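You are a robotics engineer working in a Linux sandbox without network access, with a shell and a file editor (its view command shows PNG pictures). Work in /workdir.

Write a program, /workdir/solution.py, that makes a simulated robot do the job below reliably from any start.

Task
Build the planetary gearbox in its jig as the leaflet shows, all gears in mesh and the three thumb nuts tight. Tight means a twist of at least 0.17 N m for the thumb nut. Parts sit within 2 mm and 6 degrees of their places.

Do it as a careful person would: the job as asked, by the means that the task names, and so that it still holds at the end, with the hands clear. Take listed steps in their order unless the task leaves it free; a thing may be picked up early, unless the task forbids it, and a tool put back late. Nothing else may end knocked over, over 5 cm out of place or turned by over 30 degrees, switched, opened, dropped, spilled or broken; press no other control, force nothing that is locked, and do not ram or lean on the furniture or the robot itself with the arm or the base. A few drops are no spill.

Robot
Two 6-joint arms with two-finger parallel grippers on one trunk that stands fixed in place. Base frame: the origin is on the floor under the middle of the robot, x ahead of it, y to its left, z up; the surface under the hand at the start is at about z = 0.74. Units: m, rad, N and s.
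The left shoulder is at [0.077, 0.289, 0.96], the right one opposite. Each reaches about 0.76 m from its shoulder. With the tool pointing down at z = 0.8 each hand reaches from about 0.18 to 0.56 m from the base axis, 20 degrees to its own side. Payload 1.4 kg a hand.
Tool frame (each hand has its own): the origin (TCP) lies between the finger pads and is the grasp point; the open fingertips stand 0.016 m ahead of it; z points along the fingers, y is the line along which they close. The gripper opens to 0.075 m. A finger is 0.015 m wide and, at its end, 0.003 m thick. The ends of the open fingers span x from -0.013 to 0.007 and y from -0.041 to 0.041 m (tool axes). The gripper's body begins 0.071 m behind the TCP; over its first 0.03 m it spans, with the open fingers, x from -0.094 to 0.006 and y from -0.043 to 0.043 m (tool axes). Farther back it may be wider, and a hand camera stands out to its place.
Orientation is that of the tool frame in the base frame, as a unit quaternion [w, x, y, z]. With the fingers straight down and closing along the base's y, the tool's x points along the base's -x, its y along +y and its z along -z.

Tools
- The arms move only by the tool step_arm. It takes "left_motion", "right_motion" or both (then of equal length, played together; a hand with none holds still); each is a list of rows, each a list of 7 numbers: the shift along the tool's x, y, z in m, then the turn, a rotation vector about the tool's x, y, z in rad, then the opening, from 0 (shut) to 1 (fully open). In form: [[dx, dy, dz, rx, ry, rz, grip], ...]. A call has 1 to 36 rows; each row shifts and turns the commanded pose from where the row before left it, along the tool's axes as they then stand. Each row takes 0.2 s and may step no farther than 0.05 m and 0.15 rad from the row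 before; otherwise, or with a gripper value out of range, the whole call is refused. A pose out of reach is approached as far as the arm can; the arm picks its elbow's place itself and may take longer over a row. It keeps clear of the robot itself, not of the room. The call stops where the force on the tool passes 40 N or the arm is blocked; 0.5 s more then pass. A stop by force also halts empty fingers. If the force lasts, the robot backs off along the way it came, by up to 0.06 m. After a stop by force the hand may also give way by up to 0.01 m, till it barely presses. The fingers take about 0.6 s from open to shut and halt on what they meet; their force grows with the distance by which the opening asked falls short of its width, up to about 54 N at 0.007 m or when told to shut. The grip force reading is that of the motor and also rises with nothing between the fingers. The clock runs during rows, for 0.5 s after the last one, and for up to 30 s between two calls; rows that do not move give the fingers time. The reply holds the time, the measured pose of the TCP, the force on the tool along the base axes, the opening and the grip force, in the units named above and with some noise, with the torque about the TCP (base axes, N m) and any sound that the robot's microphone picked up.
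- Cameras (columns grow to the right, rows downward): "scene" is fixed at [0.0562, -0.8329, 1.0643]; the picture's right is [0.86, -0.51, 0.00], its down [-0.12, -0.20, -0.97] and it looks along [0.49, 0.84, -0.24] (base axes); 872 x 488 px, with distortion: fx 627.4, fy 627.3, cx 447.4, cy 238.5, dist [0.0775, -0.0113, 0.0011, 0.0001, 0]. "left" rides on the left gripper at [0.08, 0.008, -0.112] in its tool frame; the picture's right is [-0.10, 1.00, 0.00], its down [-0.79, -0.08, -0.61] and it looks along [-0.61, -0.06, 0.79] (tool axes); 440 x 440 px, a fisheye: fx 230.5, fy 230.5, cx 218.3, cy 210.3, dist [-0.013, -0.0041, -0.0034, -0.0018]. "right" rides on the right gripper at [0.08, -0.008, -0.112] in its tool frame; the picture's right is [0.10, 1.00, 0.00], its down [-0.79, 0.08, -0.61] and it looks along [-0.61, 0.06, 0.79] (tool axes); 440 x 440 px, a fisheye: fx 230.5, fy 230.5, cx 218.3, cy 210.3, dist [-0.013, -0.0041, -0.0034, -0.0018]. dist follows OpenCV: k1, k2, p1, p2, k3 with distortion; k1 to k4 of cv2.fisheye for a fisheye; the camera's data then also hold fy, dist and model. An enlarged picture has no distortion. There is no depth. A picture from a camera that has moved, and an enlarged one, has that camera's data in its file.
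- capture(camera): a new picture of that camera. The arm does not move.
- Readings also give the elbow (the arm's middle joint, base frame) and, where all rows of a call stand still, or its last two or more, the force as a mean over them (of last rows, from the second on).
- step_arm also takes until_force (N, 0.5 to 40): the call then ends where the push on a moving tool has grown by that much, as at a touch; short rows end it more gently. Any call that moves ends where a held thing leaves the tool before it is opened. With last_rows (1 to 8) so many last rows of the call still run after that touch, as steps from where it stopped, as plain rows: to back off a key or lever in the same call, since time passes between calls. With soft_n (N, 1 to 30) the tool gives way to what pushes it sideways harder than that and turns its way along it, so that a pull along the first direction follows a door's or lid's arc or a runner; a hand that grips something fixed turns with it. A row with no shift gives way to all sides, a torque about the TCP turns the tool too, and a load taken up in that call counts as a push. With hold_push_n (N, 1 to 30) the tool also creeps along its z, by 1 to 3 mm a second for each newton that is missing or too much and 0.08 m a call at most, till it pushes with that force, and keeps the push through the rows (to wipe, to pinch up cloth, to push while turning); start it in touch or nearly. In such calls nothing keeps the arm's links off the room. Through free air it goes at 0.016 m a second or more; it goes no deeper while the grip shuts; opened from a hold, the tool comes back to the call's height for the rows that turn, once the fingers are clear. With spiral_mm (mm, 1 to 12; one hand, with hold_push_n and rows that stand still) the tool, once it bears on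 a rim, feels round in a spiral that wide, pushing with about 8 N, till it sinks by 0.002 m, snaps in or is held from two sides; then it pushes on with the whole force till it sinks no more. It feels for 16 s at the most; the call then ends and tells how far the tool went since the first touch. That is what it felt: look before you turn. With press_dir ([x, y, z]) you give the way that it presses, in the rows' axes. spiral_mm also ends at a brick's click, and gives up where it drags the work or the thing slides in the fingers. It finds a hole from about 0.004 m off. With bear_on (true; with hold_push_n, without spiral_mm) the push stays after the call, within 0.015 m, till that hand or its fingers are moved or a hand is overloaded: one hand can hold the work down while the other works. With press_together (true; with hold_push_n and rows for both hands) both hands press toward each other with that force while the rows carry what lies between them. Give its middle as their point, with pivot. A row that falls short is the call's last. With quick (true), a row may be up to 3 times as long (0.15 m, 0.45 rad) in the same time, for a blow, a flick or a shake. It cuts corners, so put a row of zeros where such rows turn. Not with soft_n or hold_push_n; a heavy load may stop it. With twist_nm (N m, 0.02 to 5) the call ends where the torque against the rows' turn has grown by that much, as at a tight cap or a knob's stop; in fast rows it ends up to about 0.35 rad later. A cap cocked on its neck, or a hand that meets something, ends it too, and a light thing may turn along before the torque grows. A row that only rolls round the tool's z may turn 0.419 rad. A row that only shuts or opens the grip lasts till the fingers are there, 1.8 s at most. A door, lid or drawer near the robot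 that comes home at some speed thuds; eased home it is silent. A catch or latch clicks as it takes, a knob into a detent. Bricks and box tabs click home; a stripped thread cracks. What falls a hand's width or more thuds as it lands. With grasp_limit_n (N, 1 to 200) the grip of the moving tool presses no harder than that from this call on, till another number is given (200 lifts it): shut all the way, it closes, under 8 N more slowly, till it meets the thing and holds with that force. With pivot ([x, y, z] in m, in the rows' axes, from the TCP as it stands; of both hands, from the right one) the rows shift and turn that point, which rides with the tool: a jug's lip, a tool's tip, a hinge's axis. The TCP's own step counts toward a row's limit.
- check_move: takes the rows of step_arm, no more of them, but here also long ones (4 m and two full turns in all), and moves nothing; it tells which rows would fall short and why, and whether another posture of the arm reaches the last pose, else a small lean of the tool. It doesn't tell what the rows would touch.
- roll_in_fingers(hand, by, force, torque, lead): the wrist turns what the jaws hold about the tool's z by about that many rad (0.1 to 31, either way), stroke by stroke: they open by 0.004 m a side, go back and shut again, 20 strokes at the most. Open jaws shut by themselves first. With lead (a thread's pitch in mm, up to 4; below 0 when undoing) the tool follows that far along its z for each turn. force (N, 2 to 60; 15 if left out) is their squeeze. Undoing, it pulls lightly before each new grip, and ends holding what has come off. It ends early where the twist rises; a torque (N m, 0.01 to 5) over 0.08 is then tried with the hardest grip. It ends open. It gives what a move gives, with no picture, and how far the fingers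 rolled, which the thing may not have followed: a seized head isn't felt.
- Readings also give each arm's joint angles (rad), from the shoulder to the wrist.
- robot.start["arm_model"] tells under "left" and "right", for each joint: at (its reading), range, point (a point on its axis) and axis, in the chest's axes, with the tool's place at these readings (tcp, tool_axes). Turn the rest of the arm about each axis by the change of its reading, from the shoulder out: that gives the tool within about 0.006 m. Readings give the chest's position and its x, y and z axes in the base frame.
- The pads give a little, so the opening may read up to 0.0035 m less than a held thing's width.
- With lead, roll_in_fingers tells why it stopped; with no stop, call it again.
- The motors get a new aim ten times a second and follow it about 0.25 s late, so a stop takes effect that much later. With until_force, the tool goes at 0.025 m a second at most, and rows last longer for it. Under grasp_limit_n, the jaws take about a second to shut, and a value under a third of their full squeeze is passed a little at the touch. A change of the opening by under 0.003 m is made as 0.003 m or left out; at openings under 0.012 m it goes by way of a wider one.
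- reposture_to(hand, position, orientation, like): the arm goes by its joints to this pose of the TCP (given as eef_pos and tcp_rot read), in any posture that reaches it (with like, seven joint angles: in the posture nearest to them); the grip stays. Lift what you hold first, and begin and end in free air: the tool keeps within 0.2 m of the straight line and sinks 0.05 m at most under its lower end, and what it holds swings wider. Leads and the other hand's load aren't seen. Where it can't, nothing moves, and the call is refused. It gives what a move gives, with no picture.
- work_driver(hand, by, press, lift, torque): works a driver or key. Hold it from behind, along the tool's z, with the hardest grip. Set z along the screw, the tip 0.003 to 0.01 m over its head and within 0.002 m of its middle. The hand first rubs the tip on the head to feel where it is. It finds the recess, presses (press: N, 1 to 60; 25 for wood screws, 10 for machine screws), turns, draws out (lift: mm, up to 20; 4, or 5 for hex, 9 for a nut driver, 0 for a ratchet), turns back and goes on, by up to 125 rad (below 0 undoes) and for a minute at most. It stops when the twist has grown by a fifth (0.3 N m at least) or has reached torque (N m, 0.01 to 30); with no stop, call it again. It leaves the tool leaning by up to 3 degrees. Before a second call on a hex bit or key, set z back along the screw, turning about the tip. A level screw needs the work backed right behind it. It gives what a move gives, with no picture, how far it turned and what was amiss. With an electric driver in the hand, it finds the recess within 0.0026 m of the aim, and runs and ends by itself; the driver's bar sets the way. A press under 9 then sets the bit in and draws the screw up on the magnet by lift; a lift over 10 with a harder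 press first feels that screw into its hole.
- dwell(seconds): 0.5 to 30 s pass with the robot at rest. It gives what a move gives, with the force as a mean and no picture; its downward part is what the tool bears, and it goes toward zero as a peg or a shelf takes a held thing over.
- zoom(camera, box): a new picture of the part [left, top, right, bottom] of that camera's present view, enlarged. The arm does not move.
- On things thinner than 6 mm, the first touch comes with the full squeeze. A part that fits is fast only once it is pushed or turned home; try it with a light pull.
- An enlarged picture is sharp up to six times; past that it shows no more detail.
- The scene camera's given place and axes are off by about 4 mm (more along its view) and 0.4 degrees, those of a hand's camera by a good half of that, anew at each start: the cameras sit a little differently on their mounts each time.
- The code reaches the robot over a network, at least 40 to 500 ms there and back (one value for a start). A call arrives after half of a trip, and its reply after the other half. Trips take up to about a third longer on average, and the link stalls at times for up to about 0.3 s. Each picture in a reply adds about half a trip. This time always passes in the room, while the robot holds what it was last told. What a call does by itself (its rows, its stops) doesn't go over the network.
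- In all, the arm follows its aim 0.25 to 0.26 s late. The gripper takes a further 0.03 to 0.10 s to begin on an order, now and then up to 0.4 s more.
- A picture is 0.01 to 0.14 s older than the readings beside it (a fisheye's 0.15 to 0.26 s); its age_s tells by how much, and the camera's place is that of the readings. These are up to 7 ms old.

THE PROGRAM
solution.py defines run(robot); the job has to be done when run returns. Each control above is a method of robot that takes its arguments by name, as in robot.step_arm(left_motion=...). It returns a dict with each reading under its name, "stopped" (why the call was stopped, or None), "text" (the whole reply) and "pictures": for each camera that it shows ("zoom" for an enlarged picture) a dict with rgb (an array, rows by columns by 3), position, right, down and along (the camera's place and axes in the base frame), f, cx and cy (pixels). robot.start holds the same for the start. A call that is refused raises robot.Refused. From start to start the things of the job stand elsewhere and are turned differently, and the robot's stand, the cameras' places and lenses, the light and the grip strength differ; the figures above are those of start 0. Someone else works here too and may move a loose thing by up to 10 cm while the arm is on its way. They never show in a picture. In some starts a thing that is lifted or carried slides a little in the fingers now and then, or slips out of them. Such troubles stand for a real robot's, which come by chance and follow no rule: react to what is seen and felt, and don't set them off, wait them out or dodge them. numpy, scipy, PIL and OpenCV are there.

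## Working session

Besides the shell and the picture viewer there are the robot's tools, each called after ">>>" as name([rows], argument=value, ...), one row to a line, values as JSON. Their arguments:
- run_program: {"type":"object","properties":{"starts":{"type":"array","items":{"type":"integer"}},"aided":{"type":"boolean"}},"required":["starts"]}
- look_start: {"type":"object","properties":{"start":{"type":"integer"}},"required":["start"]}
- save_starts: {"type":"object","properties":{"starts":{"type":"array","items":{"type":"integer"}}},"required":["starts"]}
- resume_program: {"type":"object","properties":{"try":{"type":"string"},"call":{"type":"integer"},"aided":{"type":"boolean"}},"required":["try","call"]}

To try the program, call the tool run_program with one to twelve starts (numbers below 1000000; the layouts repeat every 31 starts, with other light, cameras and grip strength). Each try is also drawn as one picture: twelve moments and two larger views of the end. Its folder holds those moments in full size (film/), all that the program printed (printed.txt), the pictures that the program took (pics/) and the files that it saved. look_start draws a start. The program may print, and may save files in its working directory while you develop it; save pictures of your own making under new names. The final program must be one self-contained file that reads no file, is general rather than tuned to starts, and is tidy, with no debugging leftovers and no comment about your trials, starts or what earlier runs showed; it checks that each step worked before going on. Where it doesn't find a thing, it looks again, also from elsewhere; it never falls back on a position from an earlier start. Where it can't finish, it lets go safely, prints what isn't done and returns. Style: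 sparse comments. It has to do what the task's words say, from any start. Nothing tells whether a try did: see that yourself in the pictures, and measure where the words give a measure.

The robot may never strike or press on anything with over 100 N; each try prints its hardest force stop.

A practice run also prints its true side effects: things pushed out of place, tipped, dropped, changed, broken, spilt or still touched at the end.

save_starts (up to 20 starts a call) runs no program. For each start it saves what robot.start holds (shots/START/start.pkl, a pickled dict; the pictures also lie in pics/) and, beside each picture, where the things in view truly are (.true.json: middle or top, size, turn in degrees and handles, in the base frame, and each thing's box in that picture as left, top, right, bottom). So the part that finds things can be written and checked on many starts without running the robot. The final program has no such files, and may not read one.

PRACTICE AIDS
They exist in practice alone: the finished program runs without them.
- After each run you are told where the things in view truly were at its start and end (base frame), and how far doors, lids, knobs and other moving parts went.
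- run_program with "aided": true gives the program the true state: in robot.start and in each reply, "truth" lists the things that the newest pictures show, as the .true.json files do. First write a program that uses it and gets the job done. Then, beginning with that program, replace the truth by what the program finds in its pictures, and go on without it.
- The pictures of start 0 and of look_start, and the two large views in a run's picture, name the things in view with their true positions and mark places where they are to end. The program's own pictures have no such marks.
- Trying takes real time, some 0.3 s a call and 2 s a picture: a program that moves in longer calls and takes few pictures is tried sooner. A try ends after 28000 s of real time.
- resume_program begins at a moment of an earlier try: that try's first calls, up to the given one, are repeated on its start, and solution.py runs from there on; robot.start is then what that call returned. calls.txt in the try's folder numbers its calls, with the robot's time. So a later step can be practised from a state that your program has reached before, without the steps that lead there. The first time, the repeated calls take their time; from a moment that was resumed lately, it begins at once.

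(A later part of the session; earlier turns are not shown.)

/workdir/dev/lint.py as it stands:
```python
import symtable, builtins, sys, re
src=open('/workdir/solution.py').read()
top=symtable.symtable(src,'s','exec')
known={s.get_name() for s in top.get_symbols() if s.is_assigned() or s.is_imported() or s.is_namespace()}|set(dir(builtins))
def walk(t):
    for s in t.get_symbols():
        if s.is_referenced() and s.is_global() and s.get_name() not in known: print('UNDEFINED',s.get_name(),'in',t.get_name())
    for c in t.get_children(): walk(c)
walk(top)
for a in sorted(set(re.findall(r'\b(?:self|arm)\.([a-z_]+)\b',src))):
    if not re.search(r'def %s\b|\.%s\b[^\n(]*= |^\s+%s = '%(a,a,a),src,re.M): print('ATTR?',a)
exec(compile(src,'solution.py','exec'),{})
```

```bash
cd /workdir && ls && wc -l src/*.py dev/*.py && cat dev/build.sh && cat dev/hook.py && cat dev/exp8.py
```

```text
dev
mock
pics
runs
shots
solution.py
src
start0
   109 src/a_geom.py
    96 src/b_mesh.py
   152 src/c_parts.py
   223 src/d_view.py
   119 src/dd_find.py
   213 src/e_arm.py
   102 src/f_space.py
   160 src/g_bench.py
    99 src/h_scout.py
   172 src/i_handle.py
   272 src/j_build.py
   121 src/k_nuts.py
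    78 dev/base0.py
    36 dev/calib.py
     7 dev/data.py
    22 dev/exp1.py
    44 dev/exp2.py
    45 dev/exp3.py
    34 dev/exp4.py
     8 dev/exp5.py
    28 dev/exp6.py
    56 dev/exp7.py
    16 dev/exp8.py
   131 dev/hook.py
    12 dev/lint.py
    68 dev/mock.py
    58 dev/models.py
    18 dev/mont.py
    24 dev/show.py
    19 dev/t1.py
    10 dev/t10.py
    41 dev/t11.py
    10 dev/t12.py
    26 dev/t13.py
    24 dev/t14.py
     6 dev/t15.py
    10 dev/t16.py
     5 dev/t17.py
    20 dev/t18.py
    16 dev/t19.py
    29 dev/t2.py
    12 dev/t20.py
    24 dev/t21.py
    22 dev/t22.py
    29 dev/t23.py
    20 dev/t24.py
    24 dev/t25.py
     6 dev/t26.py
    11 dev/t27.py
    14 dev/t28.py
    21 dev/t29.py
    38 dev/t3.py
    19 dev/t30.py
    23 dev/t4.py
    38 dev/t5.py
     6 dev/t6.py
    11 dev/t7.py
    14 dev/t8.py
     8 dev/t9.py
    14 dev/truth.py
    15 dev/vis.py
  3108 total
#!/bin/bash
cd /workdir; cat $(LC_ALL=C ls src/*.py) "$@" > solution.py; python dev/lint.py

# ---- development hooks
import pickle, time, os, sys, functools, traceback
NOW=[0.0]; LOG=[]; TRUTH=[]; CALLS=[0]; T0=time.time()
START=int(os.environ.get('MOCK_START') or os.getcwd().split('start')[-1])
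def fmt(x):
    if isinstance(x,np.ndarray): return '['+' '.join('%.1f'%v for v in x.ravel())+']'
    if isinstance(x,(float,np.floating)): return '%.2f'%x
    return str(x)
def say(*a):
    with open('trace.txt','a') as f: print('[%6.1f #%d r%d]'%(NOW[0],CALLS[0],time.time()-T0),*[fmt(x) for x in a],file=f)
np.set_printoptions(suppress=True,linewidth=200)
def wrap_(cls,name):
    def deco(f):
        orig=getattr(cls,name)
        setattr(cls,name,lambda *a,**k: f(orig,*a,**k))
    return deco
@wrap_(Arm,'take')
def _(o,self,reply):
    o(self,reply); NOW[0]=reply['time']
    LOG.append((NOW[0],self.name,self.read,getattr(self,'aim',None),self.force,self.torque,self.width,self.joints))
    if reply['stopped']: say('STOP',reply['stopped'][:130])
    extra=[l[:200] for l in reply['text'].split('\n') if l and l!=reply['stopped'] and not l.startswith(('time','left_','right_','chest','left joints allow','right joints allow'))]
    if extra: say('TEXT',extra)
def slim(v): return {k:x for k,x in v.__dict__.items() if k not in('soft','hand','colours')}
def mm6(d): return np.r_[d[:3]*1e3,d[3:]/DEG]
class Spy:
    def __init__(s,r): s.r=r; s.start=r.start; s.Refused=r.Refused; TRUTH[:]=r.start.get('truth',[])
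    def __getattr__(s,n):
        f=getattr(s.r,n)
        def g(**k):
            r=f(**k); CALLS[0]+=1
            if r.get('truth'): TRUTH[:]=r['truth']
            return r
        return g
NV=[0]; LASTVIEW=[None]
def keep(tag,view,bodies=(),**extra):
    os.makedirs('v',exist_ok=True); NV[0]+=1; name='v/%03d_%s'%(NV[0],tag.replace(' ','_'))
    d=slim(view); d['rgb']=cv2.imencode('.png',view.rgb,[cv2.IMWRITE_PNG_COMPRESSION,1])[1]
    names={id(k.mesh):k.name for k in KIT}; names[id(BASE)]='base'
    pickle.dump(dict(d,bodies=[(names[id(m)],T) for m,T in bodies],time=NOW[0],**extra),open(name+'.pkl','wb'))
    return NV[0]
@wrap_(Arm,'look')
def _(o,self,*a):
    v=o(self,*a); v.arm=self.name; v.width=self.width; LASTVIEW[0]=v; return v
MATCHED=[None]; _match=match
def match(*a):
    MATCHED[0]=_match(*a); return MATCHED[0]
def stack(b): return [(p.kind.name,p.T) for p in b.built]
@wrap_(Scout,'identify')
def _(o,self,arm,view,kind,*a,**k):
    r=o(self,arm,view,kind,*a,**k); b=r or MATCHED[0][0]
    n=keep('id '+kind.name,view,[(kind.mesh,b.T)],ok=bool(r),jig=self.jig,built=stack(self))
    say('identify v%d'%n,kind.name,'OK' if r else 'no','edge',b.score,'col',b.colour,'n %d'%b.count,'tilt %.0f'%(tilt_of(b.T)/DEG),apply(inv(self.jig),apply(b.T,kind.mesh.middle))*1e3,'low %.1f'%(apply(b.T,kind.mesh.points)[:,2].min()*1e3))
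    return r
@wrap_(Scout,'scan')
def _(o,self,middle,*a):
    v=o(self,middle,*a); n=keep('scan',v,[(p.mesh,p.T) for p in self.loose],jig=self.jig); say('scan v%d'%n,apply(inv(self.jig),middle)*1e3); return v
KINDS={k.name:k for k in KIT}
def checkpoint(b,tag):
    P=lambda L:[(p.kind.name,p.T) for p in L]
    pickle.dump(dict(jig=b.jig,loose=P(b.loose),built=P(b.built),clutter=b.clutter,arms=[(a.errors,a.seat,a.given_mount,a.lens) for a in b.arms],
        more=[(a.aim,a.opening,None,a.load and a.load.kind.name,a.in_hand) for a in b.arms],calls=CALLS[0],start=dict(b.robot.start),nv=NV[0]),open('state_%s.pkl'%tag,'wb'))
    say('CHECKPOINT',tag,CALLS[0])
def restore(robot,path,cls):
    S=pickle.load(open('/workdir/runs/'+os.environ.get('MOCK_STATE',path),'rb')); robot.start=S['start']; CALLS[0]=S['calls']
    b=cls(robot); b.jig=S['jig']; b.lay_ground(); b.clutter=S['clutter']
    b.loose=[Part(KINDS[n],T) for n,T in S['loose']]; b.built=[Part(KINDS[n],T) for n,T in S.get('built',[])]
    r=robot.dwell(seconds=0.5)
    for k,a in enumerate(b.arms):
        a.errors,a.seat,a.given_mount,a.lens=S['arms'][k]; a.take(r); a.aim=a.read; a.opening=a.width
        if 'more' in S:
            a.aim,a.opening,_,n,a.in_hand=S['more'][k]; a.load=n and Part(KINDS[n],np.eye(4))
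    return b
@wrap_(Handler,'check_load')
def _(o,self,arm):
    before=arm.in_hand; r=o(self,arm); best=MATCHED[0][0]
    n=keep('held '+arm.load.kind.name,LASTVIEW[0],[(arm.load.mesh,best.T)],jig=self.jig,built=stack(self))
    say('held v%d'%n,arm.load.kind.name,'edge',best.score,'width %.1f'%(arm.width*1e3),'change',mm6(between(before,arm.in_hand)))
    return r
@wrap_(Bench,'fit_jig')
def _(o,self,arm,view,*a):
    f=o(self,arm,view,*a); n=keep('jig',view,[(BASE,f.T)]+[(p.mesh,f.T@p.T) for p in self.built])
    say('jig v%d'%n,'edge',f.score,'n %d'%f.count,'change',mm6(between(self.jig,f.T))); return f
@wrap_(Builder,'review')
def _(o,self,arm):
    o(self,arm); S=sum(self.stage(),[])
    if S:
        n=keep('review',LASTVIEW[0],[(p.mesh,self.jig@p.T) for p in self.built],jig=self.jig)
        say('review v%d'%n,*['%s %s'%(p.kind.name[:8],fmt(np.r_[p.T[:3,3]*1e3,yaw_of(p.T)/DEG])) for p in S])
@wrap_(Builder,'mesh_error')
def _(o,self):
    e=o(self); say('mesh error',e/DEG); return e
@wrap_(Handler,'pick')
def _(o,self,arm,part,hold,width):
    T=part.T@hold; say('PICK',part.kind.name,arm.name,'lean %.0f'%(np.arccos(-T[2,2])/DEG),'in part %.0f'%(np.arccos(-abs(hold[2,2]) if part.kind.flips and hold[2,3]<0 else -hold[2,2])/DEG),'tilt %.0f'%(tilt_of(part.T)/DEG),'w',width*1e3,'slack',arm.slack(T))
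    r=o(self,arm,part,hold,width)
    say(' picked' if r else ' NOT PICKED','width %.1f'%(arm.width*1e3),mm6(between(part.T@hold,arm.pose)),arm.force); return r
@wrap_(Arm,'lower')
def _(o,self,T,*a):
    s=mm6(between(T,self.pose)); h=o(self,T,*a); say(' lower',s,'->',mm6(between(T,self.pose)),'F',self.force); return h
@wrap_(Builder,'wiggle')
def _(o,self,arm,P,r):
    o(self,arm,P,r); say(' WIGGLE',r*1e3,mm6(between(P@inv(arm.in_hand),arm.pose)),'F',arm.force)
@wrap_(Builder,'choose')
def _(o,self,arm,step,*a):
    g,d=o(self,arm,step,*a); T=self.jig@g@inv(arm.in_hand)
    say(' goal',np.r_[g[:3,3]*1e3,yaw_of(step.kind.upward(g))/DEG],'drop',d*1e3,'lean %.0f'%(np.arccos(-T[2,2])/DEG),'slack',arm.slack(T)); return g,d
@wrap_(Builder,'confirm')
def _(o,self,arm,step,part,goal):
    r=o(self,arm,step,part,goal); T=nearest_twin(part.kind,inv(self.jig)@MATCHED[0][0].T,goal)
    say('PLACED' if r else 'MISPLACED',part.kind.name,mm6(between(goal,T)),'sight',inv(self.jig)[:3,:3]@unit(MATCHED[0][0].T[:3,3]-LASTVIEW[0].T[:3,3])*10); return r
@wrap_(Handler,'set_down')
def _(o,self,arm,*a):
    say('SET DOWN',arm.load.kind.name); return o(self,arm,*a)
@wrap_(Handler,'release')
def _(o,self,arm):
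    say(' release tilt %.0f'%(tilt_of(arm.load.kind.upward(arm.pose@arm.in_hand))/DEG),'lean %.0f'%(np.arccos(-arm.pose[2,2])/DEG)); return o(self,arm)
@wrap_(Builder,'attempt')
def _(o,self,step):
    try: return o(self,step)
    except Trouble as e: say('TROUBLE',e); raise
@wrap_(Fitter,'nut_height')
def _(o,self,arm,nut):
    b=o(self,arm,nut); n=keep('nut',LASTVIEW[0],[(NUT.mesh,b.T)],jig=self.jig); T=inv(self.jig)@b.T
    say('NUT v%d'%n,b.score,'z %.2f'%(T[2,3]*1e3),(T-nut.T)[:2,3]*1e3,'tilt %.1f'%(tilt_of(T)/DEG),'yaw %.1f'%(wrap(yaw_of(T),2*np.pi/14)/DEG)); return b
def guarded(f,robot):
    try: f(Spy(robot))
    except Exception:
        say('CRASH',traceback.format_exc()); print(traceback.format_exc()[-600:])
    pickle.dump(LOG,open('log.pkl','wb')); say('END cpu',time.process_time())
VARIANT=dict(strokes=[0,1,3][START%3],squeeze=[30,50][START//3%2],limits=[0.3,0.5,1.5])
SHORT=(19,23,17,25,15,26)
def main(robot):
    if 'MOCK_STATE' in os.environ: b=restore(robot,'',Fitter)
    else:
        b=Fitter(robot); b.lay_ground()
        for arm in b.arms: b.learn_arm(arm)
        say('calibrated'); b.survey(KIT); say('lacking',[(k.name,b.lacking(k)) for k in KIT if b.lacking(k)])
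        checkpoint(b,'s')
    if START in SHORT: b.time_gears=lambda: None
    for i,step in enumerate(STEPS):
        if (step.kind not in (RING,SPIDER,NUT)) if START in SHORT else step.kind is NUT: continue
        say('=== STEP',i,step.kind.name); b.put_in(step); checkpoint(b,str(i))
        if step.kind is NUT: b.screw(b.built[-1]); checkpoint(b,'%dt'%i)
        if time.time()-T0>3600: break
def run(robot): guarded(main,robot)
```

```bash
cd /workdir && cat mock/b/trace.txt | cut -c1-220 | head -150
```

```text
[   0.5 #100 r0] === STEP 0 bearing
[   0.5 #100 r0] PICK bearing left lean 28 in part 28 tilt 47 w 28.00 slack 0.44
[   6.4 #102 r1] identify v1 bearing OK edge 0.54 col 1.00 n 797 tilt 48 [-142.5 -74.9 -24.6] low 740.7
[   9.2 #104 r1]  lower [-0.0 -0.0 17.0 0.0 0.0 0.0] -> [-0.0 -0.0 0.0 0.0 0.0 0.0] F [0.0 0.0 0.0]
[   9.9 #105 r1]  picked width 26.9 [-0.0 -0.0 0.0 0.0 0.0 0.0] [0.0 0.0 0.0]
[   9.9 #105 r1]  goal [0.0 0.0 -6.0 180.0] drop 3.12 lean 28 slack 0.60
[  16.6 #107 r1] held v2 bearing edge 0.64 width 26.9 change [0.3 0.1 -0.5 0.0 -0.0 0.0]
[  16.6 #108 r1] jig v3 edge 0.81 n 522 change [0.0 0.0 0.0 0.0 -0.0 0.0]
[  16.6 #108 r1]  goal [0.0 0.0 -6.0 180.0] drop 3.48 lean 28 slack 0.59
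[  19.2 #110 r1]  lower [-0.0 0.0 5.5 -0.0 -0.0 -0.0] -> [0.0 0.0 0.0 0.0 0.0 -0.0] F [0.0 0.0 0.0]
[  19.2 #110 r1]  release tilt 0 lean 28
[  21.3 #112 r1] jig v4 edge 0.78 n 610 change [-0.0 -0.0 0.0 -0.0 -0.0 -0.0]
[  21.3 #113 r2] identify v5 bearing OK edge 0.63 col 1.00 n 751 tilt 0 [0.0 -0.0 -2.2] low 771.9
[  21.3 #113 r2] PLACED bearing [0.0 -0.0 -0.2 0.1 0.1 -0.0] sight [6.2 -4.0 -6.8]
[  21.3 #113 r2] CHECKPOINT 0 113
[  21.3 #113 r2] === STEP 1 output carrier
[  21.3 #113 r2] PICK output carrier right lean 35 in part 91 tilt 56 w 12.00 slack 0.77
[  29.9 #116 r4] identify v6 output carrier OK edge 0.75 col 0.89 n 430 tilt 56 [108.5 -132.7 -5.9] low 753.5
[  32.7 #118 r4]  lower [0.0 -0.0 17.0 -0.0 0.0 0.0] -> [-0.0 -0.0 -0.0 -0.0 0.0 -0.0] F [0.0 0.0 0.0]
[  33.4 #119 r4]  picked width 11.0 [-0.0 -0.0 -0.0 -0.0 0.0 -0.0] [0.0 0.0 0.0]
[  33.4 #119 r4] SET DOWN output carrier
[  36.1 #121 r4] held v7 output carrier edge 0.82 width 11.0 change [-0.1 0.0 0.3 0.0 0.0 0.0]
[  41.0 #123 r4] held v8 output carrier edge 0.79 width 11.0 change [0.0 -0.0 -0.0 -0.0 -0.0 -0.0]
[  42.5 #124 r4]  lower [0.0 0.0 16.0 0.0 -0.0 -0.0] -> [0.0 -0.0 -0.0 0.0 -0.0 -0.0] F [0.0 0.0 0.0]
[  42.5 #124 r4]  release tilt 86 lean 5
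[  44.6 #126 r5] identify v9 output carrier OK edge 0.80 col 0.99 n 349 tilt 86 [-89.8 -120.9 -6.8] low 752.0
[  44.6 #126 r5] PICK output carrier right lean 37 in part 49 tilt 86 w 12.00 slack 0.30
[  47.9 #128 r6] identify v10 output carrier OK edge 0.59 col 0.99 n 405 tilt 86 [-89.9 -119.9 -6.4] low 752.3
[  50.7 #130 r6]  lower [-0.0 -0.0 17.0 0.0 -0.0 -0.0] -> [-0.0 -0.0 -0.0 0.0 -0.0 -0.0] F [0.0 0.0 0.0]
[  51.4 #131 r6]  picked width 11.0 [-0.0 -0.0 -0.0 0.0 -0.0 -0.0] [0.0 0.0 0.0]
[  51.4 #131 r6]  goal [0.0 0.0 2.0 -60.0] drop 0.41 lean 49 slack 1.07
[  51.4 #131 r6] TROUBLE a pose is out of reach
[  51.4 #131 r6] SET DOWN output carrier
[  53.3 #133 r7] held v11 output carrier edge 0.62 width 11.0 change [-0.9 0.1 1.3 0.1 0.0 0.0]
[  59.8 #135 r7] held v12 output carrier edge 0.68 width 11.0 change [-0.1 0.0 0.2 0.0 -0.0 0.0]
[  61.3 #136 r7]  lower [-0.0 -0.0 16.0 0.0 0.0 0.0] -> [-0.0 0.0 -0.0 0.0 -0.0 0.0] F [0.0 0.0 0.0]
[  61.3 #136 r7]  release tilt 0 lean 49
[  63.4 #138 r8] identify v13 output carrier OK edge 0.68 col 0.97 n 381 tilt 0 [-89.9 -120.1 1.3] low 754.0
[  63.4 #138 r8] PICK output carrier right lean 21 in part 21 tilt 0 w 47.60 slack 0.91
[  66.7 #140 r9] identify v14 output carrier OK edge 0.81 col 0.98 n 457 tilt 0 [-89.8 -120.1 1.3] low 754.0
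[  69.5 #142 r9]  lower [-0.0 -0.0 17.0 -0.0 0.0 0.0] -> [-0.0 0.0 -0.0 0.0 -0.0 0.0] F [0.0 0.0 0.0]
[  70.2 #143 r9]  picked width 46.5 [-0.0 0.0 -0.0 0.0 -0.0 0.0] [0.0 0.0 0.0]
[  70.2 #143 r9]  goal [0.0 0.0 2.0 -90.0] drop 0.00 lean 21 slack 0.68
[  74.5 #145 r9] held v15 output carrier edge 0.80 width 46.5 change [0.0 -0.0 -0.0 -0.0 0.0 0.0]
[  74.5 #146 r10] jig v16 edge 0.85 n 544 change [0.0 -0.0 -0.0 0.0 0.0 -0.0]
[  74.5 #146 r10]  goal [0.0 0.0 2.0 -90.0] drop 0.00 lean 21 slack 0.68
[  77.7 #148 r10]  lower [-0.0 0.0 23.0 -0.0 0.0 0.0] -> [-0.0 -0.0 -0.0 -0.0 0.0 0.0] F [0.0 0.0 0.0]
[  77.7 #148 r10]  release tilt 0 lean 21
[  79.8 #150 r10] jig v17 edge 0.83 n 581 change [-0.0 0.0 0.0 -0.0 0.0 0.0]
[  79.8 #151 r11] identify v18 output carrier OK edge 0.84 col 0.98 n 412 tilt 0 [-0.0 -0.0 7.3] low 760.0
[  79.8 #151 r11] PLACED output carrier [-0.0 -0.0 -0.1 -0.1 0.0 -0.0] sight [5.9 4.0 -7.0]
[  79.8 #151 r11] CHECKPOINT 1 151
[  79.8 #151 r11] === STEP 2 middle sun
[  79.8 #151 r11] PICK middle sun right lean 28 in part 28 tilt 1 w 26.50 slack 0.85
[  84.3 #153 r12] identify v19 middle sun OK edge 0.62 col 0.98 n 799 tilt 1 [-100.7 -254.0 -13.3] low 755.5
[  87.1 #155 r12]  lower [-0.0 0.0 17.0 0.0 0.0 0.0] -> [-0.0 0.0 -0.0 -0.0 0.0 0.0] F [0.0 0.0 0.0]
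[  87.8 #156 r12]  picked width 25.3 [-0.0 0.0 -0.0 -0.0 0.0 0.0] [0.0 0.0 0.0]
[  87.8 #156 r12]  goal [0.0 0.0 6.5 149.9] drop 0.32 lean 28 slack 0.61
[  93.7 #158 r13] held v20 middle sun edge 0.60 width 25.3 change [0.2 -0.0 -0.4 -0.0 -0.1 -0.0]
[  93.7 #159 r13] jig v21 edge 0.85 n 579 change [0.0 0.0 -0.0 0.0 -0.0 0.0]
[  93.7 #160 r13] review v22 output c [0.1 -0.0 1.9 -90.0]
[  93.7 #160 r13]  goal [0.0 0.0 6.5 150.0] drop 0.54 lean 28 slack 0.61
[  96.7 #162 r13]  lower [-0.0 0.0 12.8 0.0 -0.0 -0.0] -> [-0.0 0.0 -0.0 0.0 -0.0 -0.0] F [0.0 0.0 0.0]
[  96.7 #162 r13]  release tilt 0 lean 28
[  98.8 #164 r13] jig v23 edge 0.84 n 633 change [-0.0 0.0 0.0 0.0 -0.0 0.0]
[  98.8 #165 r14] identify v24 middle sun OK edge 0.62 col 0.98 n 763 tilt 0 [-0.1 0.0 15.6] low 784.5
[  98.8 #165 r14] PLACED middle sun [-0.1 0.0 0.0 0.0 0.1 0.0] sight [7.2 -1.4 -6.7]
[  98.8 #165 r14] CHECKPOINT 2 165
[  98.8 #165 r14] === STEP 3 planet
[  98.8 #165 r15] PICK planet right lean 28 in part 28 tilt 1 w 26.50 slack 1.18
[ 102.3 #167 r15] identify v25 planet OK edge 0.60 col 0.67 n 871 tilt 1 [-125.4 49.6 -17.1] low 754.6
[ 105.1 #169 r15]  lower [-0.0 0.0 17.0 -0.0 -0.0 0.0] -> [-0.0 0.0 -0.0 0.0 -0.0 0.0] F [0.0 0.0 0.0]
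[ 105.8 #170 r15]  picked width 25.3 [-0.0 0.0 -0.0 0.0 -0.0 0.0] [0.0 0.0 0.0]
[ 105.8 #170 r16]  goal [0.1 -24.0 6.5 45.0] drop 0.34 lean 28 slack 0.83
[ 110.3 #172 r16] held v26 planet edge 0.57 width 25.3 change [0.0 0.0 -0.1 -0.0 -0.0 0.0]
[ 110.3 #173 r16] jig v27 edge 0.82 n 529 change [-0.0 0.0 -0.0 0.0 0.0 0.0]
[ 110.3 #174 r16] review v28 output c [0.0 0.0 1.9 -90.0] middle s [-0.1 -0.0 6.5 -179.9]
[ 110.3 #174 r16]  goal [0.0 -24.0 6.5 44.9] drop 0.44 lean 28 slack 0.83
[ 113.5 #176 r16]  lower [-0.0 0.0 15.6 0.0 0.0 -0.0] -> [-0.0 0.0 -0.0 -0.0 0.0 0.0] F [0.0 0.0 0.0]
[ 113.5 #176 r16]  release tilt 0 lean 28
[ 115.6 #178 r17] jig v29 edge 0.79 n 546 change [0.0 -0.0 0.0 0.0 -0.0 -0.0]
[ 115.6 #179 r18] identify v30 planet OK edge 0.60 col 0.77 n 847 tilt 0 [-0.0 -24.1 12.5] low 784.5
[ 115.6 #179 r18] PLACED planet [-0.1 -0.1 0.0 -0.1 0.0 -0.0] sight [3.3 6.7 -6.6]
[ 115.6 #179 r18] CHECKPOINT 3 179
[ 115.6 #179 r18] === STEP 4 planet
[ 115.6 #179 r18] PICK planet right lean 18 in part 35 tilt 38 w 26.50 slack 0.28
[ 121.1 #181 r19] identify v31 planet OK edge 0.47 col 0.95 n 808 tilt 38 [-148.9 163.8 -24.8] low 741.1
[ 123.9 #183 r19]  lower [-0.0 0.0 17.0 0.0 -0.0 -0.0] -> [-0.0 -0.0 -0.0 0.0 -0.0 -0.0] F [0.0 0.0 0.0]
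[ 124.6 #184 r19]  picked width 25.3 [-0.0 -0.0 -0.0 0.0 -0.0 -0.0] [0.0 0.0 0.0]
[ 124.6 #184 r19]  goal [20.8 12.1 6.5 -75.1] drop 0.00 lean 35 slack 0.89
[ 131.3 #186 r19] held v32 planet edge 0.54 width 25.3 change [0.3 -0.1 -0.6 -0.0 -0.0 -0.0]
[ 131.3 #187 r19] jig v33 edge 0.82 n 530 change [-0.0 -0.0 0.0 -0.0 -0.0 -0.0]
[ 131.3 #188 r20] review v34 output c [0.0 0.0 1.9 -89.9] middle s [-0.1 0.0 6.4 -150.0] planet [-0.0 -24.0 6.5 14.9]
[ 131.3 #188 r20]  goal [20.8 12.0 6.5 -74.9] drop 0.00 lean 35 slack 0.89
[ 134.5 #190 r20]  lower [-0.0 -0.0 16.0 -0.0 0.0 0.0] -> [-0.0 -0.0 -0.0 -0.0 0.0 0.0] F [0.0 0.0 0.0]
[ 134.5 #190 r20]  release tilt 0 lean 35
[ 136.6 #192 r20] jig v35 edge 0.82 n 546 change [-0.0 0.0 -0.0 -0.0 -0.0 0.0]
[ 136.6 #193 r21] identify v36 planet OK edge 0.66 col 0.76 n 454 tilt 0 [20.7 12.0 12.4] low 784.5
[ 136.6 #193 r21] PLACED planet [-0.1 -0.1 -0.0 -0.0 0.2 0.0] sight [6.8 4.5 -5.8]
[ 136.6 #193 r21] CHECKPOINT 4 193
[ 136.6 #193 r21] === STEP 5 planet
[ 136.6 #193 r21] PICK planet left lean 28 in part 28 tilt 1 w 26.50 slack 0.78
[ 144.6 #196 r21] identify v37 planet OK edge 0.57 col 0.85 n 844 tilt 1 [-107.8 337.6 -16.7] low 755.2
[ 147.4 #198 r21]  lower [-0.0 0.0 17.0 -0.0 0.0 -0.0] -> [-0.0 -0.0 0.0 -0.0 0.0 0.0] F [0.0 0.0 0.0]
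[ 148.1 #199 r21]  picked width 25.3 [-0.0 -0.0 0.0 -0.0 0.0 0.0] [0.0 0.0 0.0]
[ 148.1 #199 r21]  goal [-20.8 12.0 6.5 -74.9] drop 0.15 lean 28 slack 0.73
[ 153.2 #201 r22] held v38 planet edge 0.51 width 25.3 change [0.1 0.0 -0.4 -0.0 -0.0 0.0]
[ 153.2 #202 r22] jig v39 edge 0.82 n 554 change [0.0 -0.0 -0.0 -0.0 0.0 0.0]
[ 153.2 #203 r22] review v40 output c [-0.0 -0.0 2.0 -90.0] middle s [-0.1 0.1 6.5 -150.1] planet [-0.0 -24.0 6.5 15.1] planet [20.8 12.0 6.4 -75.0]
[ 153.2 #203 r22]  goal [-20.8 12.0 6.5 -74.9] drop 0.87 lean 28 slack 0.73
[ 156.4 #205 r22]  lower [-0.0 -0.0 15.1 -0.0 -0.0 0.0] -> [0.0 -0.0 -0.0 -0.0 -0.0 0.0] F [0.0 0.0 0.0]
[ 156.4 #205 r22]  release tilt 0 lean 28
[ 158.5 #207 r23] jig v41 edge 0.82 n 571 change [0.0 -0.0 0.0 -0.0 -0.0 0.0]
[ 158.5 #208 r23] identify v42 planet OK edge 0.58 col 0.89 n 713 tilt 0 [-20.8 12.0 12.4] low 784.4
[ 158.5 #208 r23] PLACED planet [0.0 0.0 -0.0 0.1 0.0 0.0] sight [3.4 -6.5 -6.8]
[ 158.5 #208 r23] CHECKPOINT 5 208
[ 158.5 #208 r23] === STEP 6 ring
[ 160.4 #211 r24] jig v43 edge 0.81 n 604 change [0.0 0.0 -0.0 0.0 -0.0 0.0]
[ 160.4 #212 r24] review v44 output c [-0.0 -0.0 2.0 -90.0] middle s [-0.0 0.0 6.5 -150.0] planet [-0.0 -24.0 6.4 14.8] planet [20.9 11.9 6.3 -75.1] planet [-20.8 11.9 6.4 -74.9]
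[ 160.4 #212 r24] mesh error -0.14
[ 160.4 #212 r25] PICK ring left lean 35 in part 35 tilt 0 w 10.20 slack 0.69
[ 163.3 #214 r26] identify v45 ring OK edge 0.51 col 0.97 n 1228 tilt 0 [67.4 149.3 -14.8] low 753.3
[ 166.1 #216 r26]  lower [0.0 -0.0 17.0 -0.0 -0.0 -0.0] -> [-0.0 -0.0 -0.0 -0.0 0.0 -0.0] F [0.0 0.0 0.0]
[ 166.8 #217 r26]  picked width 9.7 [-0.0 -0.0 -0.0 -0.0 0.0 -0.0] [0.0 0.0 0.0]
[ 166.8 #217 r26]  goal [0.0 0.0 0.0 0.0] drop 0.00 lean 35 slack 0.93
[ 171.1 #219 r26] held v46 ring edge 0.51 width 9.7 change [-0.1 -0.1 0.2 0.0 0.0 0.0]
[ 171.1 #220 r26] jig v47 edge 0.83 n 503 change [0.0 -0.0 -0.0 -0.0 -0.0 -0.0]
[ 171.1 #221 r27] review v48 output c [-0.0 -0.0 2.0 -90.0] middle s [-0.1 0.1 6.5 -149.9] planet [0.0 -24.0 6.4 14.8] planet [20.9 12.0 6.4 -74.9] planet [-20.8 12.0 6.5 -74.9]
[ 171.1 #221 r27]  goal [0.0 0.0 0.0 0.0] drop 0.00 lean 35 slack 0.93
[ 175.9 #223 r27]  lower [0.0 -0.0 57.0 -0.0 -0.0 -0.0] -> [-0.0 0.0 -0.0 -0.0 -0.0 -0.0] F [0.0 0.0 0.0]
[ 175.9 #223 r27]  release tilt 0 lean 35
[ 178.0 #225 r27] jig v49 edge 0.68 n 546 change [-0.0 0.0 0.0 0.0 0.0 0.0]
[ 178.0 #226 r28] identify v50 ring OK edge 0.58 col 0.81 n 785 tilt 0 [0.0 -0.0 9.6] low 777.9
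[ 178.0 #226 r28] PLACED ring [0.0 -0.0 -0.1 0.0 -0.0 0.0] sight [7.1 -3.9 -5.9]
[ 178.0 #226 r28] CHECKPOINT 6 226
[ 178.0 #226 r28] === STEP 7 middle carrier
[ 178.0 #226 r28] PICK middle carrier right lean 20 in part 21 tilt 1 w 47.60 slack 1.05
[ 185.8 #229 r29] identify v51 middle carrier OK edge 0.77 col 0.76 n 500 tilt 1 [-15.0 -200.2 -5.0] low 765.2
[ 188.6 #231 r29]  lower [-0.0 -0.0 17.0 0.0 0.0 -0.0] -> [0.0 -0.0 -0.0 0.0 -0.0 -0.0] F [0.0 0.0 0.0]
[ 189.3 #232 r29]  picked width 46.5 [0.0 -0.0 -0.0 0.0 -0.0 -0.0] [0.0 0.0 0.0]
[ 189.3 #232 r29]  goal [0.0 0.0 19.4 30.1] drop 0.00 lean 21 slack 0.64
[ 193.8 #234 r29] held v52 middle carrier edge 0.80 width 46.5 change [0.1 -0.0 -0.1 -0.0 0.1 -0.0]
[ 193.8 #235 r30] jig v53 edge 0.83 n 450 change [-0.0 -0.0 0.1 0.0 0.0 -0.0]
[ 193.8 #236 r30] review v54 output c [-0.0 -0.0 2.0 -90.0] middle s [0.0 0.1 6.3 -150.0] planet [0.0 -24.0 6.4 15.0] planet [20.7 12.0 6.5 -75.0] planet [-20.8 12.0 6.4 -74.8]
[ 193.8 #236 r30]  goal [0.0 0.0 19.4 30.0] drop 0.00 lean 21 slack 0.64
[ 197.0 #238 r30]  lower [-0.0 0.0 18.0 -0.0 -0.0 0.0] -> [-0.0 0.0 -0.0 0.0 -0.0 -0.0] F [0.0 0.0 0.0]
[ 197.0 #238 r30]  release tilt 0 lean 21
[ 199.1 #240 r30] jig v55 edge 0.82 n 490 change [0.0 0.0 -0.0 -0.0 -0.0 0.0]
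[ 199.1 #241 r31] identify v56 middle carrier OK edge 0.81 col 0.65 n 441 tilt 0 [-0.0 -0.0 27.0] low 797.5
[ 199.1 #241 r31] PLACED middle carrier [-0.0 -0.0 0.1 -0.0 -0.0 -0.1] sight [5.9 4.0 -7.0]
```

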